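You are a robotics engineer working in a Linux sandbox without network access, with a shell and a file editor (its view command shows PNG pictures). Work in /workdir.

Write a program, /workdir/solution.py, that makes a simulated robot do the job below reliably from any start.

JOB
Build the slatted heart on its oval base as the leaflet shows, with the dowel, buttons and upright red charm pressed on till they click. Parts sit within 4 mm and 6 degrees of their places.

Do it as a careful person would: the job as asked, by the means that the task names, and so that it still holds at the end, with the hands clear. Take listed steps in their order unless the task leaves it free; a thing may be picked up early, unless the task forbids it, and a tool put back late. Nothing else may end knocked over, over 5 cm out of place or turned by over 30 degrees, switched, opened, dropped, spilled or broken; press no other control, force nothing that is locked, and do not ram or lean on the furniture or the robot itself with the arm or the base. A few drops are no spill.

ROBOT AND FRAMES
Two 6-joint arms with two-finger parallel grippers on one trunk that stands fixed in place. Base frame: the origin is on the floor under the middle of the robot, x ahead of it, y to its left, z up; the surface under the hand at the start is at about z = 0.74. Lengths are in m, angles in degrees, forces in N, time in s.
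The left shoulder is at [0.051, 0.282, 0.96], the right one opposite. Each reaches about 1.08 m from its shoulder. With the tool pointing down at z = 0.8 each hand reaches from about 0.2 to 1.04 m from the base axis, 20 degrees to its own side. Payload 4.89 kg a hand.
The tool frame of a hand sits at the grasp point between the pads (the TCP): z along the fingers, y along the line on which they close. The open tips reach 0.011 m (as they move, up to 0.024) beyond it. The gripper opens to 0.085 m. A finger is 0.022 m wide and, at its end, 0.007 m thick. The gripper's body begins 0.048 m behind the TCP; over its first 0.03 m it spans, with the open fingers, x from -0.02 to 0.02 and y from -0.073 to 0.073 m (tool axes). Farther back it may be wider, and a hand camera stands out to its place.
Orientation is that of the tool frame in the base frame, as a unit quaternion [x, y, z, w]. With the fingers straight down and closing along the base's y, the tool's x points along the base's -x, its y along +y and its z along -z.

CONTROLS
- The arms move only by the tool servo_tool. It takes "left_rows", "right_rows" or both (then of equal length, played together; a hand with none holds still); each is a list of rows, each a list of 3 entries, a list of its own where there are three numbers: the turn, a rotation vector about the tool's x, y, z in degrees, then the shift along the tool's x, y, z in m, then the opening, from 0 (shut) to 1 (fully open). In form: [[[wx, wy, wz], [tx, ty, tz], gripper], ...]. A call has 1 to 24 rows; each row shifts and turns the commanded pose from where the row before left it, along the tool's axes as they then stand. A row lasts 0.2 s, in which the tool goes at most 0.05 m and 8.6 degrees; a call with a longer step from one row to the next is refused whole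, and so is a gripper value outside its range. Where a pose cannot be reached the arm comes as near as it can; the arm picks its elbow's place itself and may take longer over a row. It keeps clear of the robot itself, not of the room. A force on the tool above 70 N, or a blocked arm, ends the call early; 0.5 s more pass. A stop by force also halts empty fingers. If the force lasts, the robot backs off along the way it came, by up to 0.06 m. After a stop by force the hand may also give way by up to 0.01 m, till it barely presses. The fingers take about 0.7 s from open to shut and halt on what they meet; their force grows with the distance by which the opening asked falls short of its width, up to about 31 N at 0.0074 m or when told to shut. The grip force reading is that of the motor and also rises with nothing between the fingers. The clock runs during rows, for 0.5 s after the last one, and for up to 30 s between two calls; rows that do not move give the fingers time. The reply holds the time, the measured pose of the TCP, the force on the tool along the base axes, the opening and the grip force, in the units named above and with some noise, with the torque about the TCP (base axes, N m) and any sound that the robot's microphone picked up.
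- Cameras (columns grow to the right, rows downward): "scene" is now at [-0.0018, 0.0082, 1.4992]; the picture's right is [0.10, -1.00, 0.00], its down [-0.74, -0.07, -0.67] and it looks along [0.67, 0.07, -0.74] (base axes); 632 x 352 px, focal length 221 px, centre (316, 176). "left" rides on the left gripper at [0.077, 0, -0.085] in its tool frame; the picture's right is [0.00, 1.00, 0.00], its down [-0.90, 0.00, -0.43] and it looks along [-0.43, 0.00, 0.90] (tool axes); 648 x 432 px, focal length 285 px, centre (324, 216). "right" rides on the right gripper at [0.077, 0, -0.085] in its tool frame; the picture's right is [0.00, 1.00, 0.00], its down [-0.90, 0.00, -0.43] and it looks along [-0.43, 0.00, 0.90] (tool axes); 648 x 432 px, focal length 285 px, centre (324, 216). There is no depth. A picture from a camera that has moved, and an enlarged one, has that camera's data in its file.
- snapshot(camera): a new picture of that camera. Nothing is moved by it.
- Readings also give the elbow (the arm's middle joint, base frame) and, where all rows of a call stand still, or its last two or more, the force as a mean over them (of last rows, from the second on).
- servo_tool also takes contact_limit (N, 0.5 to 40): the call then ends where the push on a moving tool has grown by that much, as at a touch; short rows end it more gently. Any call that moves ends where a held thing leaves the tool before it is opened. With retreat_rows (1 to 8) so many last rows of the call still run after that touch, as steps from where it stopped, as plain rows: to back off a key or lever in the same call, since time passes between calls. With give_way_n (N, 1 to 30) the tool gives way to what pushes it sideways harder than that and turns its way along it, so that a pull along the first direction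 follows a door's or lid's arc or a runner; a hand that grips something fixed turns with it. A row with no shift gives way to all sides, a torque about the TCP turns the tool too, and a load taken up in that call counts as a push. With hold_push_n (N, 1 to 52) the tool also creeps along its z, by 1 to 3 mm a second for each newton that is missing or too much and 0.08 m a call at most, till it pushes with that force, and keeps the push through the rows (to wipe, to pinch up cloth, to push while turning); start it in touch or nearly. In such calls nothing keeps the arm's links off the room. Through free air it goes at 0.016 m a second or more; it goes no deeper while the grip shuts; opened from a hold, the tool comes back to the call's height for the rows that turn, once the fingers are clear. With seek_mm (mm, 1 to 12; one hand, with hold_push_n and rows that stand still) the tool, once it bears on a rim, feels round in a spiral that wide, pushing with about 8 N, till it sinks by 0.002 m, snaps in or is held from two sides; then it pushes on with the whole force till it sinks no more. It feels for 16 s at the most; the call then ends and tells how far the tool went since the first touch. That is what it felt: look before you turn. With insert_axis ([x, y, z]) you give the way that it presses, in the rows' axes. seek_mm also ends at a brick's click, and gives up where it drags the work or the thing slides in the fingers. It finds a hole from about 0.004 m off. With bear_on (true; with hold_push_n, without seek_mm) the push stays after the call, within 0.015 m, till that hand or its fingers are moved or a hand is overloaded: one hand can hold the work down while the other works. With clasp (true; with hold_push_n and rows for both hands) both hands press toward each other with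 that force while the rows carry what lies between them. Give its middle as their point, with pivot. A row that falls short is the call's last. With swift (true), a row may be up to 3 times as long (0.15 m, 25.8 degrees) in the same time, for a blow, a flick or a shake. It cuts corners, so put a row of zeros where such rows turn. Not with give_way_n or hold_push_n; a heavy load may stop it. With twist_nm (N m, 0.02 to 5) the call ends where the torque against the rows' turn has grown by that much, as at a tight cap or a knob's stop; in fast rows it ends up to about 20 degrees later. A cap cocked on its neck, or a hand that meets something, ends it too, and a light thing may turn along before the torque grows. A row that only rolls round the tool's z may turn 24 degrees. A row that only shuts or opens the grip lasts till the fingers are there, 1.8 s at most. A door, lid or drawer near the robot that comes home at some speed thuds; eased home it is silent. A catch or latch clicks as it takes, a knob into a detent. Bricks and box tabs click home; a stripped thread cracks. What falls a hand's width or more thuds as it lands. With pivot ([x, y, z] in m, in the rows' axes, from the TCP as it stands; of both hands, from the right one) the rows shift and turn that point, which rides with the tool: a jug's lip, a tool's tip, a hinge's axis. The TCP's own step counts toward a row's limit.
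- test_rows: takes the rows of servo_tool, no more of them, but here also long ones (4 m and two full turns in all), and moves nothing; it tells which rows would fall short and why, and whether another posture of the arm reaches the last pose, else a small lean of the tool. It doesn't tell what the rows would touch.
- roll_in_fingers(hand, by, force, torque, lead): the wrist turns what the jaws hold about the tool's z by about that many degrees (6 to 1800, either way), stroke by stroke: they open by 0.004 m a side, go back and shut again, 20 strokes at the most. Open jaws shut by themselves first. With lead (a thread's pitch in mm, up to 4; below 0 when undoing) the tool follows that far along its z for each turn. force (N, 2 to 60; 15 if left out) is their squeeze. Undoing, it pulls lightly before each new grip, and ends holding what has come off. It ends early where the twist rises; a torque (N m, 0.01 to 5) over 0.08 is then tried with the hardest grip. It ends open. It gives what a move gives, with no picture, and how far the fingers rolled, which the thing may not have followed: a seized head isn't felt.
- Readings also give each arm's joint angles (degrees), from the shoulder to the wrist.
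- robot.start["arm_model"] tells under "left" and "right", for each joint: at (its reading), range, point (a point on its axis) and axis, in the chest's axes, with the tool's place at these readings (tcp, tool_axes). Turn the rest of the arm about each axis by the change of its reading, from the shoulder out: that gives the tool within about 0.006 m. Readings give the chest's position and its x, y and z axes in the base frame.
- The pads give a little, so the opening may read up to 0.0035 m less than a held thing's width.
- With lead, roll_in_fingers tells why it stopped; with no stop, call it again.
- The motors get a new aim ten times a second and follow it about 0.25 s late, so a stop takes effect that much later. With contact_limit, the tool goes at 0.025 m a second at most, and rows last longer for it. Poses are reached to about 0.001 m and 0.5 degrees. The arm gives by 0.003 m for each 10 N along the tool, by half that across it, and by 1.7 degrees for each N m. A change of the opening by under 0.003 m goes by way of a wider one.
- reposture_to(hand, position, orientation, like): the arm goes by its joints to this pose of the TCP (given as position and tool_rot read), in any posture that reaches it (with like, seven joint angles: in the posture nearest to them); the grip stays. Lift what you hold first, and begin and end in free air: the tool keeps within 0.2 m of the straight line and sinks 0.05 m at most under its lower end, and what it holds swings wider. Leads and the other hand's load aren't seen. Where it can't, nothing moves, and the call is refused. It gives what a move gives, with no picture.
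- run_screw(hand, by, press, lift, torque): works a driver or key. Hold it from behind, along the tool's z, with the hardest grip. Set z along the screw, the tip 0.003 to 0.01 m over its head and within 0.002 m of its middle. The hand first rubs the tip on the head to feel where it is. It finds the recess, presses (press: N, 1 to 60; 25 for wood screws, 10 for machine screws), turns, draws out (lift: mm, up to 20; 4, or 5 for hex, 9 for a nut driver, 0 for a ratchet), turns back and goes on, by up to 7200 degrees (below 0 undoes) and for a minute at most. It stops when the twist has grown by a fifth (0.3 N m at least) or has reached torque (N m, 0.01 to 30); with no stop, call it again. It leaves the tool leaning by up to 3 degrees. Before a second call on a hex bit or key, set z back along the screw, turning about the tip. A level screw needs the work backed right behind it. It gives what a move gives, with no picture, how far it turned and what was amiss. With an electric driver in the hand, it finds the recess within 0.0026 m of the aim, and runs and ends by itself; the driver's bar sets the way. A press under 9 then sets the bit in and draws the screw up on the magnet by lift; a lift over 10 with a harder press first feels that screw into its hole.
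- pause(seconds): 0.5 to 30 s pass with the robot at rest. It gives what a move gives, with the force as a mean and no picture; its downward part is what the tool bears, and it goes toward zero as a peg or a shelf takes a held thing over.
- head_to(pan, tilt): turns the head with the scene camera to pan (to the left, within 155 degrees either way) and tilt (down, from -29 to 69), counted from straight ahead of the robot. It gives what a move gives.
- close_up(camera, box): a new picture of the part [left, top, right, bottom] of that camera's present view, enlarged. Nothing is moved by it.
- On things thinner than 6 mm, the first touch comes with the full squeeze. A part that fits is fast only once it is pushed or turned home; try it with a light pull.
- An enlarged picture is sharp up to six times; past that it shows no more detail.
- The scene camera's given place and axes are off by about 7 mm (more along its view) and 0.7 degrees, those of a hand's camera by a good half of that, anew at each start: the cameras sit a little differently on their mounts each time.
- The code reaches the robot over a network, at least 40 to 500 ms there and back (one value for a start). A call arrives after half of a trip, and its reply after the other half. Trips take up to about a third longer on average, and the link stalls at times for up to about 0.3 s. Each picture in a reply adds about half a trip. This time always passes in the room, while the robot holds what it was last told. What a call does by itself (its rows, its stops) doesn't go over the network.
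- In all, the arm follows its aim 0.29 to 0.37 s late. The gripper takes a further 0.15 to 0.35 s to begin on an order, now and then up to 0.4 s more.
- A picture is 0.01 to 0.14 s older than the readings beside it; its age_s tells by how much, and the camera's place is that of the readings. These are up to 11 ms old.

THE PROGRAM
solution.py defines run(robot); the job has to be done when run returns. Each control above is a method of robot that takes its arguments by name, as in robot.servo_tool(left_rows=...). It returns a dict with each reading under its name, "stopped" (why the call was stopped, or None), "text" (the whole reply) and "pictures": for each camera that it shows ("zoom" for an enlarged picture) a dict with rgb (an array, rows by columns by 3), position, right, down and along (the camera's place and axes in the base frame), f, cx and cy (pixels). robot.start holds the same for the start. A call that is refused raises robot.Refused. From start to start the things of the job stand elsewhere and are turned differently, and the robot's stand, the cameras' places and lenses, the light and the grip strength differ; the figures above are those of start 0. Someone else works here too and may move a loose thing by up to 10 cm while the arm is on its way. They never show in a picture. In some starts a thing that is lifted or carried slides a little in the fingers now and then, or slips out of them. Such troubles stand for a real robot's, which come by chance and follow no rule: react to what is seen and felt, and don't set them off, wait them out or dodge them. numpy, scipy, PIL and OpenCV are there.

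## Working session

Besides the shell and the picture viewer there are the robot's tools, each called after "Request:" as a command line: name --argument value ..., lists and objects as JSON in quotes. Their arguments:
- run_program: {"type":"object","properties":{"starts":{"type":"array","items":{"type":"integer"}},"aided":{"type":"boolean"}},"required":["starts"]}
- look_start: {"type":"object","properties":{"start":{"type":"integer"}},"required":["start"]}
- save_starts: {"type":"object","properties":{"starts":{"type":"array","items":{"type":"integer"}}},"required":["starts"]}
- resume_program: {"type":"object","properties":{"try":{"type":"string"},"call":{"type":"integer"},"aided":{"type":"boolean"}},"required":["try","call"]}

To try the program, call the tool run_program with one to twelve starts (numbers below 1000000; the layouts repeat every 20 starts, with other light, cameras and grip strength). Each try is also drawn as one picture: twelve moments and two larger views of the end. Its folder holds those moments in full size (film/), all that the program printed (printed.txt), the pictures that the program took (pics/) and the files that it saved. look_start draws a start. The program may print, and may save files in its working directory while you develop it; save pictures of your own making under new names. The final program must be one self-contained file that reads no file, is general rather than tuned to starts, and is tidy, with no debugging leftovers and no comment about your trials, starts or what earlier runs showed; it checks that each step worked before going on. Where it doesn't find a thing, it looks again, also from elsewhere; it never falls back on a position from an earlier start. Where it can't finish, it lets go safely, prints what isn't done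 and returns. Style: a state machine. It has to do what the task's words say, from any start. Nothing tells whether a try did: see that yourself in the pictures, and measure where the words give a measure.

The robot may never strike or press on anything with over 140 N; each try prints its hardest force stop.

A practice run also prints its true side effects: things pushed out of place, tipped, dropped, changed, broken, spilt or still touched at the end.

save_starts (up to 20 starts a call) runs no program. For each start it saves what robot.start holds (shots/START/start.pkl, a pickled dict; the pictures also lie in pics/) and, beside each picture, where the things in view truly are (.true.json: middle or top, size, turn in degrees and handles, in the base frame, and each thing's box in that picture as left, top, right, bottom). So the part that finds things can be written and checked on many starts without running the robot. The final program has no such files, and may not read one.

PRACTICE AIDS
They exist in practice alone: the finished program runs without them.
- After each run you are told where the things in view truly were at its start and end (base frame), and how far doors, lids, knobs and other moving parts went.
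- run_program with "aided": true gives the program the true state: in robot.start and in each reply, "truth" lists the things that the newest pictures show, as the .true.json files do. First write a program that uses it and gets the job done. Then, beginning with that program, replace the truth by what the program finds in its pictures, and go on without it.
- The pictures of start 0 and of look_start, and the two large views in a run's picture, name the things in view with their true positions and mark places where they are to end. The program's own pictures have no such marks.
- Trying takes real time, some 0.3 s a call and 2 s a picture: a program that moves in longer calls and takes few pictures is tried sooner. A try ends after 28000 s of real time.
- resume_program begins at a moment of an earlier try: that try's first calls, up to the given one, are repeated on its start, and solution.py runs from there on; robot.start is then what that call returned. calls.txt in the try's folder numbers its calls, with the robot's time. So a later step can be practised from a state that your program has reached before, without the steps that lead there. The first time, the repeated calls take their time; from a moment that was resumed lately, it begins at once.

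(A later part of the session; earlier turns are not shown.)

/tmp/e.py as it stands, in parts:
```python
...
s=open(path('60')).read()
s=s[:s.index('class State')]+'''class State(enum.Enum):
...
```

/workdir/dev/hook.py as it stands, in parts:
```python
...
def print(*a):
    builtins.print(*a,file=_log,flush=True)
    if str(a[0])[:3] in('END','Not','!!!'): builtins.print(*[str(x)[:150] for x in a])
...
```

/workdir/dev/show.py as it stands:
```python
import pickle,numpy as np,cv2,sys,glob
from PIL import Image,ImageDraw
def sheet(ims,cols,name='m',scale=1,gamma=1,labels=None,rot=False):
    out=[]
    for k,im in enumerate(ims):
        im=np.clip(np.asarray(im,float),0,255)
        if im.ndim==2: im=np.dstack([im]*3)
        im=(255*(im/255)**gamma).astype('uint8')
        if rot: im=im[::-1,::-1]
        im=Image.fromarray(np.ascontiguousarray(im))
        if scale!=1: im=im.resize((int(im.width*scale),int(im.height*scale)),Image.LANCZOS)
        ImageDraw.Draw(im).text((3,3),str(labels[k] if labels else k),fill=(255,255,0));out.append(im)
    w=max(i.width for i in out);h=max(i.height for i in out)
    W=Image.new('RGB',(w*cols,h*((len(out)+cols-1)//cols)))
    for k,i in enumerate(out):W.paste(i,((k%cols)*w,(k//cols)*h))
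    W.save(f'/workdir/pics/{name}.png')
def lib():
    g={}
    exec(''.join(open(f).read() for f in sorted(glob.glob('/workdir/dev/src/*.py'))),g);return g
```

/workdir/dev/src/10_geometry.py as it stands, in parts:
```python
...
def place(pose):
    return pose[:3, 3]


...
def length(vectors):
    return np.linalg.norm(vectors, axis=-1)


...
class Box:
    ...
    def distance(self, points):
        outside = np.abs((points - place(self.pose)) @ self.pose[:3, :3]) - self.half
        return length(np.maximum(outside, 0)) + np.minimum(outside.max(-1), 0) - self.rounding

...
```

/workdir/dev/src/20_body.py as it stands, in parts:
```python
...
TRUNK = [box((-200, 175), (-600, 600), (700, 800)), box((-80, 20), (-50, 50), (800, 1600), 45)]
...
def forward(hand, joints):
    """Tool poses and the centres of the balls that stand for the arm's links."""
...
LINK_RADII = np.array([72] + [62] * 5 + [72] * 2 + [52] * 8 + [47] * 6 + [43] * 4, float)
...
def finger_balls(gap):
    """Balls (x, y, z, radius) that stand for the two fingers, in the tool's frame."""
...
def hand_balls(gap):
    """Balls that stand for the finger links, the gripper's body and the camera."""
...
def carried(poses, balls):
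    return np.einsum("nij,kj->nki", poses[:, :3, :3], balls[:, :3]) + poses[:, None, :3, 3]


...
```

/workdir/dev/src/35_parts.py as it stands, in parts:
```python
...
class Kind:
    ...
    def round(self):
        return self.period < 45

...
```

```bash
cd /workdir; cat dev/hook.py; cat dev/off.py; cat dev/pl3.py; cat dev/lg.sh; cat dev/sm.sh
```

```text
# ---- dev hooks
import pickle,time as _time,os,sys
np.set_printoptions(precision=2,suppress=True,linewidth=220)
import builtins
_log=open('log.txt','w')
def print(*a):
    builtins.print(*a,file=_log,flush=True)
    if str(a[0])[:3] in('END','Not','!!!'): builtins.print(*[str(x)[:150] for x in a])
LOG=[];NCALL=[0];JOB=[None]
def vdict(v): return dict(rgb=v.rgb.astype('uint8'),f=v.f,centre=v.centre,tool=v.tool,camera=v.camera,gap=v.gap)
_call=Link.call
def call(self,control,**a):
    NCALL[0]+=1;r=_call(self,control,**a)
    h='left' if 'left_rows' in a or a.get('hand')=='left' else 'right'
    for k in r:
        if 'out of reach' in k: print('   SHORT',NCALL[0],r[k],r['left_joint angles'],r['right_joint angles'])
    if len(a.get(h+'_rows',[]))==1 and not any(a[h+'_rows'][0][0]+a[h+'_rows'][0][1]) and r[h+'_grip_force']>8: print('   gap',round(a[h+'_rows'][0][2]*85,1),'->',r[h+'_finger_gap'])
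    if 'contact_limit' in a or r['stopped'] or r.get('heard') or 'hold_push_n' in a:
        print(f"   #{NCALL[0]} t{r['time']} {h[0]} n{len(a.get(h+'_rows',[]))} p",np.array(r[h+'_position'])*1000,'F',r[h+'_wrist_force'],'g',r[h+'_finger_gap'],r.get('heard',''),(r['stopped'] or '')[:18].replace('stopped in','STOP'),(r['stopped'] or '').split(':')[-1][:60] if 'as much as' not in (r['stopped'] or 'as much as') else '','| o',np.array(r[OTHER[h]+'_position'])*1000)
    return r
Link.call=call
_pic=Link.picture
def pic(self,*a,**k): NCALL[0]+=1;return _pic(self,*a,**k)
Link.picture=pic
_fit=fit;NF=[0];_seen={}
def fit(sights,guess,spread,search=0.0,reach=1.5):
    r=_fit(sights,guess,spread,search,reach)
    if QUIET[0]: return r
    k=1;who=sys._getframe(1).f_code.co_name
    while who in('<genexpr>','<listcomp>'): k+=1;who=sys._getframe(k).f_code.co_name
    return r if who=='examine' else report(who,sights,guess,spread,r)
def report(who,sights,guess,spread,r):
    if who in('calibrate','find_trays','find_leaflet'): return r
    NF[0]+=1
    print(f'  fit{NF[0]} #{NCALL[0]} {who} s{r.support:.2f} d',difference(guess,r.pose),'at',place(r.pose).round(1))
    v,layers,cover=sights[-1];im=(255*(v.rgb/255)**.75).astype('uint8')
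    P,N=outline_samples(v,layers,r.pose,cover)
    if len(P):
        px=v.project(apply(r.pose,P));m,c=nearest_edges(cv2.GaussianBlur(v.rgb,(0,0),.9),px,N,3)
        for p,mm,cc in zip(px,m,c): im[int(round(p[1])),int(round(p[0]))]=(0,255,0) if abs(mm)<1.2 and cc>4 else (255,0,255)
    if globals().get('KEEP',True) and (not _seen.get('v') is v):
        pickle.dump(dict(view=vdict(v),cover=None if cover is None else np.packbits(cover>0),guess=guess,pose=r.pose,layers=pack(layers),spread=spread),open(f'v{NF[0]:03d}.pkl','wb'))
    _seen['v']=v
    cv2.imwrite(f'f{NF[0]:03d}_{who}.jpg',im[...,::-1],[1,92])
    return r
def pack(layers): return [([(type(s).__name__,s.__dict__) for s in l.shapes],l.pose,l.counts) for l in layers]
def kind_name(k): return k and k.name
KINDS={k.name:k for k in(*PARTS,HOLDER,DOWEL,STAND,*globals().get('ODD_KINDS',()))}
def dump(job,state):
    c=job.cell;s=c.scene
    return dict(call=NCALL[0],state=state,step=job.step,site=job.site,steadier=c.steadier and c.steadier.hand,arm=job.arm and job.arm.hand,
      arms={h:dict(aim=a.aim,opening=a.opening,mount=a.mount,held=kind_name(a.held),hold=a.hold,width=a.width,held_gap=a.held_gap) for h,a in c.arms.items()},
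      lens={h:dict(f=l['f'],cx=l['cx'],cy=l['cy']) for h,l in c.link.lens.items()},
      scene=s and dict(trays=[t.pose for t in s.trays],leaflet=s.leaflet.pose,edge=s.edge,dih=s.dowel_in_holder,loose=[(t.kind.name,t.pose,t.quality) for t in s.loose],built=[(t.kind.name,t.pose) for t in s.built]))
def wrap_state(name):
    f=getattr(Job,name)
    def g(self):
        t=_time.process_time()
        if name=='choose':
            LOG.append(dump(self,name));pickle.dump(LOG,open('states.pkl','wb'))
        print(f"== {name} step {self.step} #{NCALL[0]} t{self.cell.link.last['time']} cpu{t:.0f}")
        return f(self)
    setattr(Job,name,g)
for _s in State:
    if _s is not State.DONE and hasattr(Job,_s.name.lower()): wrap_state(_s.name.lower())
_mf=Cell.misfit
def mf(self,*a):
    r=_mf(self,*a);print('misfit',r and np.round(r,1));return r
Cell.misfit=mf
_tw=Cell.twist
def tw(self,*a):
    r=_tw(self,*a);print('twist',r);return r
Cell.twist=tw
_sh=shows_hole
def shows_hole(view,point):
    print('hole',np.round(np.divide(*(pick_out(view.rgb, view.project(point + at_height(circle(radius), 0))).mean() for radius in (1.3, 5))),2));return _sh(view,point)
_bf=best_fit;QUIET=[0]
def best_fit(sights,guesses,spread,search):
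    QUIET[0]+=1
    try: r=_bf(sights,guesses,spread,search)
    finally: QUIET[0]-=1
    return report(sys._getframe(1).f_code.co_name,sights,guesses[0],spread,r)
def restore(robot,d):
    robot.start['pictures']={h:dict(d['lens'][h],rgb=np.zeros((432,648,3))) for h in HANDS}
    if 'left_position' not in robot.start: robot.start.update(robot.pause(seconds=.5),pictures=robot.start['pictures'])
    job=Job(robot);c=job.cell;NCALL[0]=d['call']
    for h,a in c.arms.items():
        a.__dict__.update(d['arms'][h]);a.held=KINDS.get(a.held)
    q=d['scene'];s=c.scene=Scene([Thing(TRAY,p) for p in q['trays']],q['leaflet'],q.get('edge',q['trays'][0][0,3]-208));s.dowel_in_holder=q['dih']
    s.loose=[Thing(KINDS[n],p,k) for n,p,k in q['loose']];s.built=[Thing(KINDS[n],p) for n,p in q['built']]
    job.step,job.site=d['step'],d['site'];c.steadier=c.arms.get(d['steadier']);job.arm=c.arms.get(d['arm']);c.steady_pose=c.steadier and c.steadier.pose
    return job
def run(robot):
    if globals().get('RESUME'):
        import base64
        job=restore(robot,pickle.loads(base64.b64decode(RESUME)));job.run(State.CHOOSE)
    else:
        job=Job(robot)
        try: job.run()
        except Exception:
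            import traceback;print(traceback.format_exc());print('!!! crash')
    print('END step',job.step,'calls',NCALL[0],'t',job.cell.link.last['time'])
import sys;sys.path.insert(0,'/workdir/dev')
from show import *
import glob as _g,time,json
exec(''.join(open(f).read() for f in sorted(_g.glob('/workdir/dev/src/*.py'))))
np.set_printoptions(precision=2,suppress=True,linewidth=200)
def mkview(d,mount=None):
    v=View(dict(rgb=d['rgb'],f=d['f'],cx=d['centre'][0]+.5,cy=d['centre'][1]+.5),d['tool'],NOMINAL_MOUNT if mount is None else mount,d['gap'])
    if mount is None: v.camera=d['camera']
    return v
def load(f): return pickle.load(open(f,'rb'))
def overlay(view,layers,pose,cover=None,gamma=.7,up=1):
    im=(255*(view.rgb/255)**gamma).astype('uint8')
    if up!=1: im=cv2.resize(im,None,fx=up,fy=up,interpolation=cv2.INTER_CUBIC)
    P,N=outline_samples(view,layers,pose,cover)
    if len(P):
        px=view.project(apply(pose,P));m,c=nearest_edges(cv2.GaussianBlur(view.rgb,(0,0),.9),px,N,3)
        for p,mm,cc in zip((px+.5)*up-.5,m,c):
            im[min(int(round(p[1])),im.shape[0]-1),min(int(round(p[0])),im.shape[1]-1)]=(0,255,0) if abs(mm)<1 and cc>4 else (255,0,255)
    return im
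def sight(run,n):
    d=load(f'{rdir(run)}/v{n:03d}.pkl');v=mkview(d['view']);L=[]
    for shapes,pose,counts in d['layers']:
        S=[]
        for cls,dd in shapes: o=object.__new__(globals()[cls]);o.__dict__.update(dd);S.append(o)
        L.append(Layer(S,pose,counts))
    cover=None if d['cover'] is None else np.unpackbits(d['cover']).reshape(2*v.size[1],-1)*255
    return v,L,cover,d
KINDS={k.name:k for k in(*PARTS,HOLDER,DOWEL,STAND,*globals().get('ODD_KINDS',()))}
def state(run,k):
    d=load(f'{rdir(run)}/states.pkl')[k];q=d['scene'];s=Scene([Thing(TRAY,p) for p in q['trays']],q['leaflet'],q.get('edge',q['trays'][0][0,3]-208));s.dowel_in_holder=q['dih']
    s.loose=[Thing(KINDS[n],p,k) for n,p,k in q['loose']];s.built=[Thing(KINDS[n],p) for n,p in q['built']]
    return s,d
def rdir(run): return '/workdir/runs/'+run.replace('_','_start')
def first(run,step,k=0):
    L=load(rdir(run)+'/states.pkl');return state(run,[j for j,d in enumerate(L) if d['step']==step][k])
def listing(s): return [(t.kind.name[:6],place(t.pose).round().astype(int).tolist(),round(heading(t.pose)),t.rest) for t in s.loose]
def survey_looks(run,n=4):
    d=load(rdir(run)+'/states.pkl')[0];out=[]
    for f in [f for f in sorted(glob.glob(rdir(run)+'/pics/*.png')) if f.endswith(('left.png','right.png')) and '000_' not in f][:n]:
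        j=json.load(open(f[:-3]+'json'));j['rgb']=np.array(Image.open(f).convert('RGB'));h=f.split('_')[-1][:-4]
        cam=shift(1000*np.array(j['position']));cam[:3,:3]=Rotation.from_matrix(np.array([j['right'],j['down'],j['along']]).T).as_matrix()
        v=View(j,cam@inverse(NOMINAL_MOUNT),d['arms'][h]['mount'],85);out.append((v,gripper_cover(v)))
    return out
exec(open('/workdir/dev/off.py').read())
def scene_of(d):
    sc=Scene([Thing(TRAY,p) for p in d['trays']],d['leaflet'],d['trays'][0][0,3]-208);sc.loose=[Thing(KINDS[n],p) for n,p in d['loose']];return sc
SCN={st:scene_of(d) for st,d in load('dev/scenes.pkl').items()}
def free_relocate(sc,thing,spots):
    kind,hands=thing.kind,[]
    for h in HANDS:
        pl=Planner(sc.without(thing),h)
        grips=[g for g in (kind.turning_grips if thing.rest else ()) or kind.grips if pl.pick(thing,g)]
        hands+=[(h,pl,grips)] if grips else []
    for spot in spots if hands else ():
        for h,pl,grips in hands:
            if any(pl.put(Thing(kind,spot),inverse(g.pose),g.width) for g in grips): return h,spot
    return 'nogrip' if not hands else None
def free_drag(sc,thing):
  for fb in (thing.kind in SMALL_PARTS,thing.kind not in SMALL_PARTS):
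    for off in itertools.islice(ways_out(sc,thing),24):
        moved=Thing(thing.kind,shift(off)@thing.pose)
        for h in HANDS:
            pl=Planner(sc.without(thing),h)
            if pl.drag(thing,off,fb) and any(pl.pick(moved,g) for g in (*thing.kind.grips,*thing.kind.turning_grips)): return h,off,fb
def clear(sc,thing,pros):
    thing.handled+=1
    spots=free_spots(pros.scene,thing,0)[:240:3]
    r=free_relocate(sc,thing,(s for s in spots if pros.best([Thing(thing.kind,s)],enough=99)))
    if r and r!='nogrip': thing.pose=r[1];return f'{thing.kind.name}>{r[0][0]}'
    d=free_drag(sc,thing)
    if d: thing.pose=shift(d[1])@thing.pose
    return f'{thing.kind.name}({r}) drag {d and (d[1].round(),d[2])}'
def rt(sc,planner,a,b,gap,held):
    if np.isnan(a).any(): return 'n'
    sp=Space(planner.hand,gap,sc.obstacles(),planner.other_arm,held.boxes() if held else [box((-9,9),(-gap/2,gap/2),(-40,fingertip(gap)))])
    tag=''
    for margin in (14,6):
        if held:
            ends=forward(planner.hand,[a,b])[0][:,:3,3]
            sp.fence=(np.minimum((sc.edge+70,sc.low[1],TABLE),ends.min(0)-12),np.maximum(np.r_[sc.high+(80,0),TABLE+340],ends.max(0)+40))
            if sp.route(a,b,margin): return tag
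            tag+='f';sp.fence=None
        if sp.route(a,b,margin): return tag
        tag+='m'
    return tag+'!!'
def simulate(st,sc):
    t=time.time();out=[]
    if not sc.all(DOWEL): sc.loose.append(Thing(DOWEL,sc.all(HOLDER)[0].pose))
    pl=Prospects(sc,LEAFLET_ORDER[0]).best(sc.all(DOWEL),None,15);out.append(f'dowel {pl and (pl.hand[0],round(pl.cost))}')
    sc.loose.remove(sc.all(DOWEL)[0]);sc.dowel_in_holder=False;sc.build_in(LEAFLET_ORDER[0])
    try: site=choose_site(sc,sc.stand)
    except Trouble: print(st,out,'no site',sc.low,time.time()-t);return
    out.append(f'low {sc.low.round()} site {place(site)[:2].round()} {heading(site):.0f} {time.time()-t:.0f}s');t=time.time()
    while True:
        x=next(in_the_way(sc,site),None)
        if not x: break
        out.append(clear(sc,*x))
    r=free_relocate(sc,sc.stand,[site]);out.append(f'stand {r and r[0][0]} {time.time()-t:.0f}s');t=time.time()
    s=sc.stand;sc.loose.remove(s);s.pose=site;sc.built.append(s);hands='';at=dict(PARKED)
    for seat in LEAFLET_ORDER[1:]:
        for k in range(3):
            if not sc.all(seat.kind): pl=None;hands+='?';break
            pr=Prospects(sc,seat);pl=pr.best(sc.all(seat.kind),None,15)
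            if pl: break
            out.append('SHIFT '+clear(sc,sc.all(seat.kind)[0],pr))
        if pl:
            planner,opts=pr.grips(pl.hand);m=[o[1] for o in opts if o[0] is pl.grip][0];h=pl.hand
            hands+=f' {h[0]}{pl.cost:.0f}'+rt(sc,planner,at[h],pl.stroke.joints,pl.stroke.gap,None)
            sc.loose.remove(pl.thing)
            hands+=rt(sc,planner,joints_for(h,shift(0,0,60)@pl.stroke.pose)[0],m.joints,pl.grip.width,Thing(seat.kind,inverse(pl.grip.pose)))
            at=dict(PARKED);at[h]=joints_for(h,m.pose@shift(0,0,-60),m.joints[4]<0)[0]
            if seat.kind in SLATS or seat.kind is BEAD: at[h]=joints_for(h,shift(0,0,0)@m.pose@shift(0,0,-65),m.joints[4]<0)[0]
        else: hands+=' X'
        sc.build_in(seat)
    print(st,*out,hands,f'{time.time()-t:.0f}s',flush=True)
if __name__=='__main__':
    for st in sys.argv[1:]:
        simulate(st,SCN[int(st)] if st.isdigit() else state(st,0)[0])
#!/bin/bash
# lg.sh RUN FROM-PATTERN [lines] [grep pattern]
f=/workdir/runs/${1/_/_start}/log.txt
awk -v pat="$2" '$0~pat{p=1} p' $f | grep -E "${4:-.}" | sed 's/| o \[.*//; s/  */ /g; s/\(\.[0-9][0-9]\)[0-9]*/\1/g; s/np.float64//g' | cut -c1-130 | head -${3:-40}
#!/bin/bash
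# sm.sh RUN : troubles per start
for d in /workdir/runs/$1_*; do echo "## $(basename $d) $(grep ^END $d/log.txt)"; awk '/^== /{s=$4} /^Could|Error|thud|left the tool|^Not/{print "  s" s, $0}' $d/log.txt | sed 's/ p \[.*\] F \[.*\] g / /; s/| o \[.*//' | cut -c1-140 | uniq -c | head -${2:-8}; done
```

```bash
cd /workdir; for r in 043_13 043_19 043_14 043_1; do echo "#### $r"; dev/lg.sh $r '== mount step 5' 36; done; grep -c SHORT runs/04[123]_*/log.txt
```

```text
#### 043_13
== mount step 5 #227 t385.7 cpu22
 fit32 #232 measure_hold s0.82 d [-0.47 -0.4 -0. 0.07 0.16 0.17] at [486.4 34.9 874.4]
 fit33 #232 measure_hold s0.82 d [-0.64 -0.5 -0.65 0.05 0.88 0.14] at [485.8 35. 874.3]
 fit34 #233 measure_host s0.85 d [-0.72 -0.73 -1.04 -0.31 0.43 0.2 ] at [563.7 32.6 953.3]
 fit35 #234 measure_host s0.91 d [ 0.04 0.12 -0. -0. -0. -0. ] at [563.7 32.6 953.4]
 #240 t410.7 l n15 p [522.4 30.3 874.8] F [0.0, 0.1, 0.2] g 0.06 
 SHORT 243 row 2 (row 2: the arm would meet the robot's body; short by 0.00 m and 0.0 degrees) [51.5, 35.6, 0.0, 111.0, 55.0, -152
== push step 5 #243 t414.3 cpu22
 gap 0.0 -> 0.0
 #247 t422.0 l n9 p [512.7 37.2 892.4] F [-0.1, -0.7, 0.0] g 0.0 
 #252 t431.7 l n1 p [479.6 21.7 791.2] F [140.4, -90.3, 190.6] g 0.06 STOP row 1 ( the force on the tool passed its limit at 435 N
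== check step 5 #252 t431.7 cpu22
 fit36 #253 misfit s0.20 d [-0.14 1.48 -1.13 -0.01 -0.05 0.18] at [546.5 33. 894.6]
misfit None
 #254 t436.5 l n1 p [655.9 13.5 772. ] F [4.3, -4.2, 4.7] g 0.04 STOP row 1 ( the force on the tool passed its limit at 248 N (the
 SHORT 255 row 1 (row 1: the arm would meet the other arm; short by 0.03 m and 7.0 degrees) [38.0, 90.5, 0.1, 2.7, -69.2, -146.7, 
 #256 t448.5 l n24 p [702.7 3.1 777.7] F [-0.8, 1.0, 5.9] g 0.08 STOP row 1 ( the arm was blocked (forearm on the other arm); the 
Could not see that the part sits: stopped in row 1 (left hand): the arm was blocked (forearm on the other arm); the commanded pose
== recover step 5 #256 t448.5 cpu32
== choose step 5 #256 t448.5 cpu32
Could not decide what comes next: the white slat is not where it was.
== recover step 5 #256 t448.5 cpu32
 #257 t450.7 r n1 p [ 577.7 52.4 1002.2] F [0.2, 0.7, 1.3] g 0.08 thud 
== choose step 5 #296 t544.0 cpu51
Could not decide what comes next: the white slat is not where it was.
== recover step 5 #296 t544.0 cpu51
== choose step 5 #332 t634.1 cpu58
Could not decide what comes next: the white slat is not where it was.
== recover step 5 #332 t634.1 cpu58
== choose step 5 #366 t709.6 cpu65
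Could not decide what comes next: the white slat is not where it was.
== recover step 5 #366 t709.6 cpu65
== choose step 5 #399 t800.6 cpu72
Could not decide what comes next: the white slat is not where it was.
== recover step 5 #399 t800.6 cpu72
== choose step 5 #433 t877.7 cpu78
#### 043_19
== mount step 5 #242 t409.1 cpu26
 fit46 #246 measure_hold s0.90 d [-0.14 -0.36 0.01 0.04 0.19 0.06] at [500.3 -7.1 875.8]
 fit47 #247 measure_host s0.87 d [ 0.2 -0.49 0.78 -0.54 -0.61 -0.04] at [573.3 -8.2 953.5]
 fit48 #248 measure_host s0.88 d [ 0.03 0.08 -0. -0. 0. 0. ] at [573.3 -8.3 953.6]
 #254 t430.8 l n12 p [529.9 -11.1 874.3] F [0.0, 0.0, 0.4] g 0.06 
 SHORT 257 row 1 (row 1: the arm would meet the robot's body; short by 0.00 m and 0.0 degrees) [52.7, 39.0, 0.0, 104.2, 52.6, -152
== push step 5 #257 t434.6 cpu27
 #261 t441.5 l n8 p [522.6 -3.4 893.3] F [-0.1, 0.6, 0.4] g 0.00 
 #266 t451.0 l n1 p [485.6 -39.6 793.6] F [-0.8, -37.0, 263.0] g 0.06 STOP row 1 ( the force on the tool passed its limit at 515 N
== check step 5 #266 t451.0 cpu27
 fit49 #267 misfit s0.41 d [ 1.85 2.06 -0.53 -0. 0. -0.54] at [555.3 -9.6 895.4]
misfit None
 #268 t455.4 l n1 p [721.6 2.5 775.7] F [14.8, 12.3, 34.0] g 0.08 thud 
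== choose step 6 #268 t455.4 cpu150
== fetch step 6 #268 t455.4 cpu151
Could not pick the next part up: the left arm finds no free way.
== recover step 6 #269 t486.9 cpu163
== choose step 6 #269 t486.9 cpu163
== fetch step 6 #269 t486.9 cpu164
Could not pick the next part up: the left arm finds no free way.
== recover step 6 #269 t486.9 cpu177
== choose step 6 #269 t486.9 cpu177
== fetch step 6 #269 t486.9 cpu178
Could not pick the next part up: the left arm finds no free way.
== recover step 6 #269 t486.9 cpu191
== choose step 6 #269 t486.9 cpu191
== fetch step 6 #269 t486.9 cpu192
Could not pick the next part up: the left arm finds no free way.
== recover step 6 #269 t486.9 cpu206
== choose step 6 #269 t486.9 cpu206
== fetch step 6 #269 t486.9 cpu207
Could not pick the next part up: the left arm finds no free way.
== recover step 6 #269 t486.9 cpu222
== choose step 6 #269 t486.9 cpu222
== fetch step 6 #269 t486.9 cpu223
Could not pick the next part up: the left arm finds no free way.
#### 043_14
== mount step 5 #256 t542.4 cpu23
 fit42 #261 measure_hold s0.52 d [ 1.33 1.79 -0.01 0.01 0.09 0.03] at [482.1 47.8 876.1]
 fit43 #261 measure_hold s0.84 d [-2.68 -0.37 -5.88 0.03 -0.1 0.03] at [475. 48. 873.9]
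 fit44 #262 measure_host s0.86 d [-0.17 -0.67 -0.22 -0.24 0.07 0.3 ] at [556. 47.7 953.3]
 fit45 #263 measure_host s0.91 d [ 0.04 0.08 0. -0. -0. 0. ] at [556. 47.7 953.4]
 #266 t566.8 l n8 p [514.9 44.6 873.7] F [-1.6, 1.6, 0.0] g 0.06 
== push step 5 #269 t571.6 cpu25
 gap 0.0 -> 0.06
 #273 t580.7 l n9 p [506.1 46.1 893.5] F [-0.8, -0.8, -0.3] g 0.06 
== check step 5 #284 t602.5 cpu25
 fit46 #285 misfit s0.18 d [ 1.54 2.65 1.7 -0. 0.01 2.49] at [536. 46. 895.8]
misfit None
 #287 t610.9 l n0 p [ 195.8 -72.9 1058.6] F [0.0, 0.0, -1.4] g 0.08 thud 
== choose step 6 #310 t666.3 cpu32
== fetch step 6 #310 t666.3 cpu33
 fit47 #314 locate s1.00 d [-2.93 0.22 -0. 0. 0. -2.24] at [493.2 314.9 753. ]
 #321 t691.9 l n11 p [499.7 359.5 772.4] F [-0.7, 0.4, 0.3] g 0.03 
 gap 17.7 -> 0.02
== mount step 6 #324 t696.6 cpu34
 fit48 #328 measure_hold s0.57 d [ 2.55 -0.23 -0. 0. -0.18 0.01] at [485.4 90.6 927.2]
 fit49 #328 measure_hold s0.95 d [-2.39 0.01 2.26 -0.01 -3.89 -0.02] at [484.5 96. 927. ]
 fit50 #329 measure_host s0.63 d [-0.11 -0.1 0.14 0.15 0.29 0.12] at [555.9 47.8 953.3]
 fit51 #330 measure_host s0.83 d [ 0.01 -0.04 0. 0. -0. -0. ] at [555.9 47.8 953.3]
 #335 t719.9 l n13 p [510.3 90.7 926.2] F [0.8, 0.0, -0.1] g 0.02 
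== push step 6 #338 t724.5 cpu35
 gap 0.0 -> 0.00
 #343 t734.5 l n9 p [506.1 45.4 926.8] F [0.9, -0.3, 0.1] g 0.00 
== check step 6 #348 t744.7 cpu35
 fit52 #349 misfit s0.98 d [ 0.25 -0.72 -0.11 -0.01 0.14 -0.21] at [537.9 47.3 926.1]
misfit [0.8 0.3]
== choose step 7 #349 t744.7 cpu35
== fetch step 7 #349 t744.7 cpu36
 fit53 #354 locate s1.00 d [-0.65 -0.52 0. -0. 0. -2.21] at [553.3 306.3 753. ]
 #357 t769.1 l n12 p [558.6 349.7 771.4] F [0.9, -1.3, -0.9] g 0.04 
 gap 20.7 -> 0.03
== mount step 7 #360 t773.9 cpu37
#### 043_1
== mount step 5 #277 t562.2 cpu71
 fit49 #282 measure_hold s0.87 d [ 0.26 -0.37 0. 0.02 0.02 0.03] at [470.5 -6.3 874.5]
 fit50 #283 measure_host s0.73 d [ 0.29 -0.34 0.06 -0.54 0.48 0.03] at [545.2 -5.1 953.7]
 fit51 #284 measure_host s0.76 d [-0. 0.14 -0. -0. -0. 0. ] at [545.2 -5.1 953.8]
 #289 t586.4 l n15 p [502. -6.2 875.2] F [0.3, -0.6, -0.8] g 0.06 STOP row 15 
== push step 5 #292 t590.8 cpu72
 gap 0.0 -> 0.06
 #297 t600.2 l n9 p [495.5 -6.9 895.2] F [-0.1, 0.6, 0.0] g 0.06 
== check step 5 #304 t613.2 cpu72
 fit52 #305 misfit s0.17 d [ 0.58 2.61 -0.05 0. -0. 3.01] at [526.8 -6.1 896.2]
misfit None
 #306 t620.3 l n24 p [ 184. -136. 1116.5] F [0.3, -0.1, -0.2] g 0.08 thud 
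Could not see that the part sits: the white slat has fallen off.
== recover step 5 #310 t627.3 cpu73
== choose step 5 #310 t627.3 cpu73
== fetch step 5 #310 t627.3 cpu74
 fit53 #313 locate s0.87 d [ 1.81 -1.7 -0. 0. -0. 0.78] at [ 443.1 -107.7 740. ]
 #320 t644.5 l n12 p [434.3 -92.7 760.1] F [-0.7, 0.8, -0.4] g 0.07 
 gap 50.6 -> 0.06
== mount step 5 #323 t649.4 cpu74
 fit54 #328 measure_hold s0.88 d [ 0.27 0.4 0. -0.07 0.22 -0.08] at [466.4 -6.7 874.8]
 fit55 #329 measure_host s0.74 d [-0.96 -0.11 -1.1 0.79 -0.07 0.22] at [546.2 -4.1 953.7]
 fit56 #330 measure_host s0.72 d [-0.02 -0.05 -0. 0. -0. 0. ] at [546.2 -4.1 953.6]
 #336 t676.3 l n15 p [501.1 -4.7 875. ] F [-1.4, -1.9, -0.2] g 0.06 
 #337 t677.8 l n3 p [504.5 -4.8 874.1] F [-0.5, 0.1, -0.5] g 0.06 
== push step 5 #340 t682.3 cpu76
 gap 0.0 -> 0.00
 #346 t693.0 l n9 p [497.9 -5.2 892.9] F [0.1, 0.6, 0.5] g 0.00 
== check step 5 #351 t702.6 cpu76
 fit57 #352 misfit s0.83 d [ 0. -0.98 -1.14 0.01 -0.03 0.06] at [529.8 -4.7 892.2]
misfit [1. 0.1]
== choose step 6 #352 t702.6 cpu76
== fetch step 6 #352 t702.6 cpu77
 fit58 #357 locate s0.95 d [-0.81 1.16 -0. -0. 0. -0.88] at [373.5 295.7 753. ]
 #362 t724.1 l n11 p [372.9 340.4 773.1] F [-0.4, -0.4, 0.1] g 0.03 
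 gap 17.7 -> 0.02
runs/041_start0/log.txt:0
runs/041_start1/log.txt:0
runs/041_start2/log.txt:0
runs/041_start3/log.txt:0
runs/041_start4/log.txt:0
runs/041_start5/log.txt:0
runs/041_start6/log.txt:0
runs/041_start7/log.txt:0
runs/042_start0/log.txt:0
runs/042_start1/log.txt:0
runs/042_start10/log.txt:0
runs/042_start11/log.txt:0
runs/042_start12/log.txt:0
runs/042_start13/log.txt:0
runs/042_start2/log.txt:0
runs/042_start3/log.txt:0
runs/042_start4/log.txt:0
runs/042_start5/log.txt:0
runs/042_start7/log.txt:0
runs/042_start8/log.txt:1
runs/043_start1/log.txt:0
runs/043_start10/log.txt:1
runs/043_start13/log.txt:2
runs/043_start14/log.txt:0
runs/043_start15/log.txt:2
runs/043_start17/log.txt:0
runs/043_start18/log.txt:0
runs/043_start19/log.txt:1
runs/043_start2/log.txt:0
runs/043_start3/log.txt:0
runs/043_start4/log.txt:0
runs/043_start7/log.txt:0
```

```bash
cd /workdir; grep -H SHORT runs/04[123]_*/log.txt | sed 's/runs\///; s/\/log.txt: *//' | cut -c1-260
```

```text
042_start8SHORT 259 row 3 (row 3: the arm would meet the robot's body; short by 0.01 m and 0.0 degrees) [50.4, 11.7, 0.0, 126.0, 51.5, -152.0, 88.1] [30.6, 49.7, 0.0, 33.4, 61.7, 77.8, 28.8]
043_start10SHORT 293 row 8 (row 8: the arm would meet the robot's body; short by 0.021 m and 7.0 degrees) [-16.9, -25.9, 0.0, 154.0, 47.7, -56.5, -74.4] [36.3, 47.2, 0.0, 41.2, 75.7, 80.7, 35.3]
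043_start13SHORT 243 row 2 (row 2: the arm would meet the robot's body; short by 0.004 m and 0.0 degrees) [51.5, 35.6, 0.0, 111.0, 55.0, -152.4, 91.7] [24.9, 44.5, 0.0, 53.7, 66.2, 74.7, 22.4]
043_start13SHORT 255 row 1 (row 1: the arm would meet the other arm; short by 0.036 m and 7.0 degrees) [38.0, 90.5, 0.1, 2.7, -69.2, -146.7, 122.8] [26.4, 44.3, 0.0, 47.1, 65.0, 76.0, 23.6]
043_start15SHORT 307 row 14 (row 14: the arm would meet the robot's body; short by 0.008 m and 3.0 degrees) [-7.1, -25.1, 0.0, 154.7, 51.8, -57.3, 65.8] [31.3, 46.2, 0.0, 47.9, 72.2, 76.8, 28.6]
043_start15SHORT 349 row 3 (row 3: the arm would meet the robot's body; short by 0.008 m and 3.0 degrees) [-37.6, -44.4, 0.0, 152.2, 31.7, -29.7, -68.3] [31.3, 46.2, 0.0, 47.9, 72.2, 76.8, 28.6]
043_start19SHORT 257 row 1 (row 1: the arm would meet the robot's body; short by 0.005 m and 0.0 degrees) [52.7, 39.0, 0.0, 104.2, 52.6, -152.8, 90.5] [22.1, 43.0, 0.0, 56.2, 66.4, 77.1, 19.5]
```

```bash
cd /workdir; ls runs/043_start13 | grep -v '^[fv][0-9]' ; sed -n '240,256p' runs/043_start13/calls.txt | cut -c1-400; echo; sed -n '254,268p' runs/043_start19/calls.txt | cut -c1-400; grep -n '#252' runs/043_start13/log.txt
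```

```text
calls.txt
film
film.png
log.txt
pics
printed.txt
solution.py
states.pkl
240 410.7 s servo_tool
241 412.0 s servo_tool
242 413.2 s servo_tool
243 414.3 s servo_tool
244 416.3 s servo_tool
245 418.0 s servo_tool
246 419.4 s servo_tool
247 422.0 s servo_tool
248 423.7 s servo_tool
249 425.5 s servo_tool
250 427.2 s servo_tool
251 429.0 s servo_tool
252 431.7 s servo_tool
253 433.4 s close_up
254 436.5 s servo_tool
255 443.3 s servo_tool
256 448.5 s servo_tool

254 430.8 s servo_tool
255 432.6 s servo_tool
256 433.7 s servo_tool
257 434.6 s servo_tool
258 436.2 s servo_tool
259 437.9 s servo_tool
260 439.2 s servo_tool
261 441.5 s servo_tool
262 443.2 s servo_tool
263 445.0 s servo_tool
264 446.7 s servo_tool
265 448.4 s servo_tool
266 451.0 s servo_tool
267 452.6 s close_up
268 455.4 s servo_tool
108:   #252 t431.7 l n1 p [479.6  21.7 791.2] F [140.4, -90.3, 190.6] g 0.0641  STOP row 1 (  the force on the tool passed its limit at 435 N (the readin | o [562.2  32.4 956.9]
109:== check step 5 #252 t431.7 cpu22
```

```bash
cd /workdir; cp solution.py /tmp/sol_full.py; cat > solution.py <<'E'
import numpy as np
def run(robot):
    print(robot.start.get('text','')[:900])
    def show(tag,r): print(tag, {k:v for k,v in r.items() if k not in('pictures','text') and not k.startswith(('right','chest','head'))})
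    print(robot.test_rows(left_rows=[[[0,0,0],[0,0,-0.015],0.0]]*4)['text'][:700])
    print(robot.test_rows(left_rows=[[[0,0,0],[0,0,-0.015],1.0]]*4)['text'][:700])
    print(robot.test_rows(left_rows=[[[0,0,0],[0,0,0],1.0]])['text'][:700])
    for k in range(4):
        show('back',robot.servo_tool(left_rows=[[[0,0,0],[0,0,-0.015],0.0]]))
        print('  test open:',robot.test_rows(left_rows=[[[0,0,0],[0,0,0],1.0]])['text'][:500])
    show('still shut',robot.servo_tool(left_rows=[[[0,0,0],[0,0,0],0.0]]))
    show('still open',robot.servo_tool(left_rows=[[[0,0,0],[0,0,0],1.0]]))
E
```

```text
(no output)
```

Request:
resume_program --try "043_start13" --call 250

```text
start 13: the program ran to its end; ended at 437 s after 13 calls; force stops 1, the hardest at 508 N; side effects: workbench is still touched; sh frame is still touched; sh white is still touched; picture: runs/044_start13/film.png
truly, at the start (base frame, m): oval base middle [0.518, 0.002, 0.749], turned -95.0 degrees; large bead middle [0.555, -0.318, 0.757], turned -19.0 degrees; large bead middle [0.503, -0.525, 0.752], turned 141.0 degrees; large bead middle [0.357, -0.037, 0.752], turned -127.0 degrees; batten frame middle [0.49, -0.22, 0.761], turned -90.0 degrees; white slat middle [0.519, 0.324, 0.756], turned -91.0 degrees; blue slat middle [0.331, 0.09, 0.743], turned -146.0 degrees; purple slat middle [0.445, 0.326, 0.76], turned -91.0 degrees; black slat middle [0.314, 0.329, 0.756], turned -91.0 degrees; square dowel middle [0.55, -0.39, 0.844], turned -90.0 degrees; wooden button middle [0.57, -0.117, 0.747], turned 17.0 degrees; wooden button middle [0.241, -0.262, 0.747], turned -172.0 degrees; wooden button middle [0.407, -0.03, 0.747], turned 21.0 degrees; wooden button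 middle [0.431, -0.143, 0.747], turned 34.0 degrees; wooden button middle [0.267, -0.003, 0.747], turned 51.0 degrees; red heart charm middle [0.246, -0.208, 0.746], turned -76.0 degrees
truly, at the end (base frame, m): oval base middle [0.751, 0.065, 0.749], turned -125.0 degrees; batten frame middle [0.611, 0.037, 0.983], turned -75.0 degrees; white slat middle [0.673, 0.043, 0.944], turned -58.0 degrees; blue slat middle [0.331, 0.09, 0.743], turned -146.0 degrees; purple slat middle [0.445, 0.326, 0.76], turned -91.0 degrees; black slat middle [0.314, 0.329, 0.756], turned -91.0 degrees; wooden button middle [0.57, -0.117, 0.747], turned 17.0 degrees; wooden button middle [0.241, -0.262, 0.747], turned -172.0 degrees; wooden button middle [0.354, -0.142, 0.747], turned 164.0 degrees; wooden button middle [0.393, -0.134, 0.748], turned -51.0 degrees; wooden button middle [0.431, -0.143, 0.747], turned 34.0 degrees; wooden button middle [0.267, -0.003, 0.747], turned 51.0 degrees; red heart charm middle [0.246, -0.208, 0.746], turned -76.0 degrees; heart leaflet middle [0.936, -0.015, 0.873], turned -95.0 degrees; slat tray middle [0.419, 0.327, 0.748], turned -91.0 degrees; button tray middle [0.435, -0.295, 0.748], turned -90.0 degrees
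, 'left_finger_gap': 0.0, 'left_grip_force': 22.7, 'left_joint angles': [50.0, 32.9, 0.0, 111.8, 53.2, -150.9, 91.6], 'left_elbow': [0.2045, 0.2391, 1.3156], "left joints allow a turn about the tool's z of": [260.0, -80.0]}
  test open: every row is in reach
back {'stopped': None, 'time': 430.8, 'left_position': [0.4737, 0.0289, 0.8938], 'left_tool_rot': [0.452, 0.549, 0.541, 0.448], 'left_wrist_force': [0.2, 0.2, 0.7], 'left_moment': [0.0, -0.02, 0.0], 'left_finger_gap': 0.0, 'left_grip_force': 22.4, 'left_joint angles': [51.5, 32.6, 0.0, 112.3, 53.3, -152.4, 91.7], 'left_elbow': [0.2002, 0.2384, 1.3183], "left joints allow a turn about the tool's z of": [260.0, -80.0]}
  test open: every row is in reach
back {'stopped': None, 'time': 431.9, 'left_position': [0.4573, 0.0236, 0.8937], 'left_tool_rot': [0.452, 0.549, 0.541, 0.448], 'left_wrist_force': [-0.6, 0.0, 0.0], 'left_moment': [0.0, 0.0, -0.01], 'left_finger_gap': 0.0, 'left_grip_force': 22.5, 'left_joint angles': [53.6, 32.6, 0.0, 112.4, 53.3, -154.5, 91.8], 'left_elbow': [0.1911, 0.2315, 1.32], "left joints allow a turn about the tool's z of": [260.0, -80.0]}
  test open: every row is in reach
still shut {'stopped': None, 'time': 432.9, 'left_position': [0.4572, 0.0238, 0.8938], 'left_tool_rot': [0.452, 0.549, 0.541, 0.448], 'left_wrist_force': [0.2, 1.2, -0.3], 'left_mean force': [-0.08, -0.46, 0.09], 'left_moment': [-0.03, -0.04, 0.0], 'left_finger_gap': 0.0, 'left_grip_force': 23.3, 'left_joint angles': [53.6, 32.6, 0.0, 112.5, 53.3, -154.5, 91.8], 'left_elbow': [0.1911, 0.2315, 1.32], "left joints allow a turn about the tool's z of": [260.0, -80.0]}
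still open {'stopped': 'stopped in row 1 (left hand): the force on the tool passed its limit at 508 N (the readings are from after the stop); the commanded pose is now the measured one', 'time': 435.7, 'left_position': [0.5053, 0.0013, 0.7919], 'left_tool_rot': [0.578, 0.43, 0.689, 0.075], 'left_wrist_force': [-18.2, -54.2, 281.8], 'left_mean force': [5.57, -3.75, -0.55], 'left_moment': [15.67, 29.18, 17.1], 'left_finger_gap': 0.0699, 'left_grip_force': 0.1, 'left_joint angles': [52.7, 57.5, 0.0, 81.7, 28.0, -172.6, 63.5], 'left_elbow': [0.2704, 0.1313, 1.1872], "left joints allow a turn about the tool's z of": [110.0, -100.0], 'heard': 'pop', 'stops so far': '1, the hardest at 508 N', 'stopped in row 1 (left hand)': 'the force on the tool passed its limit at 508 N (the readings are from after the stop); the commanded pose is now the measured one'}
```

```bash
cd /workdir; cp /tmp/sol_full.py solution.py; cat > /tmp/t1.py <<'E'
exec(open('/workdir/dev/off.py').read())
def parts(hand,j,gap):
    poses,links=forward(hand,j);body=hand_balls(gap);f=finger_balls(gap)
    tool=np.vstack([body,f]);P=carried(poses,tool)[0]
    d=length(P[:,None]-links[0][None,:19])-LINK_RADII[:19]-tool[:,3:4]
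    i,k=np.unravel_index(d[:,:16].argmin(),(len(P),16))
    w=length(links[0][16:,None]-links[0][None,:12])-LINK_RADII[:12]-LINK_RADII[16:,None]
    a,b=np.unravel_index(w.argmin(),w.shape)
    allp=np.vstack([links[0][7:],P]);r=np.r_[LINK_RADII[7:],tool[:,3]]
    print(j,gap,'own %.1f'%d[i,k],tool[i],'link',k,'| wrist-own %.1f'%w.min(),a+16,b,'| trunk',[round((t.distance(allp)-r).min()) for t in TRUNK],'tcp',place(poses[0]).round())
for j,g in (([51.5,35.6,111,55,-152.4,91.7],68),([52.7,39,104.2,52.6,-152.8,90.5],68),([50.4,11.7,126,51.5,-152,88.1],68),([53.6,32.6,112.5,53.3,-154.5,91.8],0),([53.6,32.6,112.5,53.3,-154.5,91.8],85),
   ([50.0,32.9,111.8,53.2,-150.9,91.6],85),([-16.9,-25.9,154.0,47.7,-56.5,-74.4],40),([-7.1,-25.1,154.7,51.8,-57.3,65.8],40),([-37.6,-44.4,152.2,31.7,-29.7,-68.3],40)):
    parts('left',np.array(j),g)
E
python /tmp/t1.py; grep -B3 -A3 SHORT runs/043_start1[05]/log.txt | cut -c1-170; cat runs/044_start13/printed.txt | head -8 | cut -c1-900
```

```text
[  51.5   35.6  111.    55.  -152.4   91.7] 68 own 18.0 [  4.    60.67 -79.33  13.  ] link 15 | wrist-own 98.3 16 11 | trunk [46, 155] tcp [479.  22. 875.]
[  52.7   39.   104.2   52.6 -152.8   90.5] 68 own 18.0 [  4.    60.67 -79.33  13.  ] link 15 | wrist-own 98.3 16 11 | trunk [53, 176] tcp [495. -17. 875.]
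[  50.4   11.7  126.    51.5 -152.    88.1] 68 own 21.1 [  4.    60.67 -79.33  13.  ] link 15 | wrist-own 98.3 16 11 | trunk [143, 103] tcp [421. 109. 994.]
[  53.6   32.6  112.5   53.3 -154.5   91.8] 0 own 21.0 [   0.    0. -130.   41.] link 15 | wrist-own 98.3 16 11 | trunk [56, 133] tcp [457.  24. 893.]
[  53.6   32.6  112.5   53.3 -154.5   91.8] 85 own 11.6 [  4.    62.08 -82.17  13.  ] link 15 | wrist-own 98.3 16 11 | trunk [56, 133] tcp [457.  24. 893.]
[  50.    32.9  111.8   53.2 -150.9   91.6] 85 own 18.5 [  4.    62.08 -82.17  13.  ] link 15 | wrist-own 98.3 16 11 | trunk [66, 163] tcp [487.  31. 894.]
[-16.9 -25.9 154.   47.7 -56.5 -74.4] 40 own 132.5 [   0.    0. -130.   41.] link 0 | wrist-own 11.3 22 0 | trunk [158, 246] tcp [ 462.  262. 1035.]
[ -7.1 -25.1 154.7  51.8 -57.3  65.8] 40 own 135.4 [   0.    0. -130.   41.] link 0 | wrist-own 12.9 22 0 | trunk [151, 275] tcp [ 432.  200. 1040.]
[-37.6 -44.4 152.2  31.7 -29.7 -68.3] 40 own 92.8 [   0.    0. -130.   41.] link 0 | wrist-own 9.1 22 0 | trunk [202, 149] tcp [ 441.  279. 1076.]
runs/043_start10/log.txt-   #287 t480.2 l n12 p [474.7 467.2 772.6] F [-0.6, -0.5, 0.0] g 0.0416    | o [ 560.3  163.  1004.7]
runs/043_start10/log.txt-   gap 20.7 -> 0.0313
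runs/043_start10/log.txt-== mount step 7 #290 t484.2 cpu26
runs/043_start10/log.txt:   SHORT 293 row 8 (row 8: the arm would meet the robot's body; short by 0.021 m and 7.0 degrees) [-16.9, -25.9, 0.0, 154.0, 47.7, -56.5, -74.4] 
runs/043_start10/log.txt-  fit43 #295 measure_hold s0.88 d [ 0.49 -0.01 -0.    0.15  0.03  0.2 ] at [487.2 206.1 966.5]
runs/043_start10/log.txt-  fit44 #296 measure_host s0.75 d [ 1.3   0.11  0.82 -0.3  -0.83  0.32] at [559.8 162.5 953.4]
runs/043_start10/log.txt-  fit45 #297 measure_host s0.77 d [-0.06  0.31 -0.    0.    0.   -0.  ] at [559.8 162.5 953.7]
--
runs/043_start15/log.txt-   #301 t595.0 l n11 p [297.1 116.8 765.7] F [0.2, -0.2, -0.6] g 0.0394    | o [562.6 106.1 970.6]
runs/043_start15/log.txt-   gap 17.7 -> 0.0275
runs/043_start15/log.txt-== mount step 6 #304 t600.0 cpu32
runs/043_start15/log.txt:   SHORT 307 row 14 (row 14: the arm would meet the robot's body; short by 0.008 m and 3.0 degrees) [-7.1, -25.1, 0.0, 154.7, 51.8, -57.3, 65.8] 
runs/043_start15/log.txt-  fit49 #309 measure_hold s0.99 d [-0.44 -0.04  0.01  0.03 -0.17  0.04] at [480.3 108.  927.9]
runs/043_start15/log.txt-  fit50 #310 measure_host s0.83 d [-0.98 -0.03  0.69  0.03  0.19 -0.05] at [561.2 107.  953.5]
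runs/043_start15/log.txt-  fit51 #311 measure_host s0.77 d [ 0.04  0.17 -0.   -0.   -0.   -0.  ] at [561.2 106.9 953.7]
--
runs/043_start15/log.txt-   #343 t674.4 l n12 p [471.6 424.7 772.9] F [-0.3, -0.5, 0.2] g 0.0412    | o [562.6 106.1 970.6]
runs/043_start15/log.txt-   gap 20.7 -> 0.0308
runs/043_start15/log.txt-== mount step 7 #346 t679.0 cpu34
runs/043_start15/log.txt:   SHORT 349 row 3 (row 3: the arm would meet the robot's body; short by 0.008 m and 3.0 degrees) [-37.6, -44.4, 0.0, 152.2, 31.7, -29.7, -68.3] 
runs/043_start15/log.txt-  fit54 #351 measure_hold s0.68 d [ 2.55  0.06  0.01  0.01 -0.54  0.01] at [488.6 146.7 964.6]
runs/043_start15/log.txt-  fit55 #351 measure_hold s0.95 d [ 0.76 -0.03  0.87 -0.01 -4.65 -0.01] at [488.2 148.7 964.7]
runs/043_start15/log.txt-  fit56 #352 measure_host s0.83 d [ 0.75 -0.54  0.25  0.21 -0.82  0.05] at [560.9 106.2 953.2]
time: 427.2
left_position: [0.5149, 0.0368, 0.8931]
left_tool_rot: [0.452, 0.549, 0.541, 0.449]
left_wrist_force: [-2.4, -2.2, 1.1]
left_mean force: [-2.75, -0.63, 0.48]
left_moment: [-0.01, -0.01, -0.05]
left_finger_gap: 0.0
left_grip_force: 24.1
```

```bash
cd /workdir; grep -H -B3 -m1 'refused' runs/04[123]_*/log.txt | cut -c1-230; dev/lg.sh 043_18 '== mount step 5' 42; python - <<'E'
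import glob,re,collections
S=collections.defaultdict(list)
for f in sorted(glob.glob('runs/04[123]_*/log.txt')):
    step=None
    for l in open(f):
        if l.startswith('=='): step=int(l.split()[3])
        m=re.match(r'\s*fit\d+ #\d+ misfit s([\d.]+)',l)
        if m: S[step].append(float(m[1]))
for k in sorted(S): print(k,len(S[k]),sorted(S[k])[:9])
E
```

```text
runs/043_start1/log.txt-   #362 t724.1 l n11 p [372.9 340.4 773.1] F [-0.4, -0.4, 0.1] g 0.0391    | o [548.1  -5.1 957.7]
runs/043_start1/log.txt-   gap 17.7 -> 0.0276
runs/043_start1/log.txt-== mount step 6 #365 t728.6 cpu77
runs/043_start1/log.txt:Could not put the part in its place: reposture_to was refused: it found no way there; nothing moved.
--
runs/043_start18/log.txt-   #329 t622.0 l n11 p [441.6 286.4 771.5] F [0.5, -0.7, -0.2] g 0.0389    | o [584.6   4.5 954.8]
runs/043_start18/log.txt-   gap 17.7 -> 0.0277
runs/043_start18/log.txt-== mount step 6 #332 t626.2 cpu27
runs/043_start18/log.txt:Could not put the part in its place: reposture_to was refused: it found no way there; nothing moved.
== mount step 5 #235 t432.8 cpu23
 fit33 #239 measure_hold s0.88 d [-0.14 -0.19 -0.01 0.09 0.05 0.12] at [495.1 9.1 875.5]
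 fit34 #240 measure_host s0.81 d [ 1.48 -0.11 -0.4 0.35 -0.21 -0.04] at [568.6 3.9 953.9]
 fit35 #241 measure_host s0.84 d [-0.01 -0.01 -0. -0. 0. 0. ] at [568.6 3.9 953.9]
 #243 t450.2 l n13 p [523.2 8.6 874.3] F [-0.7, 0.7, -1.4] g 0.06 STOP row 12 
 #244 t464.3 l n3 p [538.8 11.5 877.9] F [-1.3, 0.2, 0.5] g 0.06 STOP row 3 ( it sank and bears again, or is held from two sides; 
== push step 5 #247 t468.5 cpu24
 gap 0.0 -> 0.00
 #252 t477.8 l n9 p [519.9 1.4 893.3] F [0.0, -0.4, 0.0] g 0.00 
== check step 5 #261 t494.8 cpu24
 fit36 #262 misfit s0.81 d [-3.34 2.41 -6.22 0.15 -0.13 -1.2 ] at [557.1 7.5 895.8]
misfit [4.1 1.2]
== push step 5 #262 t494.8 cpu24
 gap 0.0 -> 0.0
 #268 t506.1 l n9 p [519.2 2.1 892.4] F [0.5, -1.9, 0.3] g 0.0 
== check step 5 #281 t530.5 cpu24
 fit37 #282 misfit s0.82 d [-3.33 2.35 -6.17 0.14 -0.11 -1.2 ] at [557. 7.5 895.8]
misfit [4.1 1.2]
== push step 5 #282 t530.5 cpu24
 gap 0.0 -> 0.00
 #289 t543.0 l n9 p [519.3 1. 892.9] F [-0.1, -0.1, 1.0] g 0.00 
== check step 5 #303 t569.3 cpu24
 fit38 #304 misfit s0.80 d [-3.51 2.28 -6.04 0.07 -0.04 -1.13] at [556.9 7.7 895.7]
misfit [4.2 1.1]
== choose step 6 #304 t569.3 cpu25
== fetch step 6 #304 t569.3 cpu26
 fit39 #312 locate s0.70 d [-0.78 13.66 -0. -0. -0. -0.37] at [572.4 6.2 740. ]
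 #316 t600.6 r n9 p [584.6 4.3 954.6] F [0.9, 0.1, -0.1] g 0.08 
 gap 58.0 -> 0.06
 fit40 #323 locate s0.95 d [-1.02 -0.24 0. -0. -0. -1.29] at [451. 243.9 753. ]
 #329 t622.0 l n11 p [441.6 286.4 771.5] F [0.5, -0.7, -0.2] g 0.03 
 gap 17.7 -> 0.02
== mount step 6 #332 t626.2 cpu27
Could not put the part in its place: reposture_to was refused: it found no way there; nothing moved.
== recover step 6 #334 t631.2 cpu27
Could not get straight after a setback: there is no place to lay the blue slat.
== recover step 6 #334 t631.2 cpu27
Could not get straight after a setback: there is no place to lay the blue slat.
== recover step 6 #334 t631.2 cpu28
Could not get straight after a setback: there is no place to lay the blue slat.
== recover step 6 #334 t631.2 cpu28
Could not get straight after a setback: there is no place to lay the blue slat.
0 25 [0.95, 0.96, 0.96, 0.96, 0.96, 0.96, 0.96, 0.96, 0.96]
1 35 [0.76, 0.76, 0.76, 0.77, 0.77, 0.77, 0.77, 0.77, 0.77]
2 36 [0.23, 0.75, 0.75, 0.75, 0.76, 0.76, 0.76, 0.77, 0.77]
3 35 [0.74, 0.75, 0.75, 0.75, 0.78, 0.78, 0.78, 0.78, 0.78]
4 23 [0.84, 0.86, 0.86, 0.87, 0.87, 0.87, 0.88, 0.88, 0.89]
5 25 [0.17, 0.18, 0.2, 0.38, 0.41, 0.62, 0.77, 0.78, 0.8]
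6 19 [0.95, 0.95, 0.95, 0.96, 0.96, 0.96, 0.96, 0.97, 0.97]
7 19 [0.9, 0.91, 0.92, 0.93, 0.95, 0.95, 0.95, 0.96, 0.96]
8 19 [0.84, 0.85, 0.85, 0.85, 0.85, 0.86, 0.87, 0.87, 0.87]
9 19 [1.0, 1.0, 1.0, 1.0, 1.0, 1.0, 1.0, 1.0, 1.0]
10 19 [1.0, 1.0, 1.0, 1.0, 1.0, 1.0, 1.0, 1.0, 1.0]
11 19 [1.0, 1.0, 1.0, 1.0, 1.0, 1.0, 1.0, 1.0, 1.0]
12 19 [0.99, 1.0, 1.0, 1.0, 1.0, 1.0, 1.0, 1.0, 1.0]
13 20 [0.99, 0.99, 0.99, 1.0, 1.0, 1.0, 1.0, 1.0, 1.0]
14 17 [0.99, 0.99, 1.0, 1.0, 1.0, 1.0, 1.0, 1.0, 1.0]
15 16 [0.93, 0.95, 0.95, 0.95, 0.95, 0.95, 0.96, 0.97, 0.97]
16 10 [0.93, 0.95, 0.95, 0.95, 0.95, 0.96, 0.97, 1.0, 1.0]
17 9 [0.87, 0.89, 0.9, 0.91, 0.94, 0.95, 0.95, 0.97, 0.98]
```

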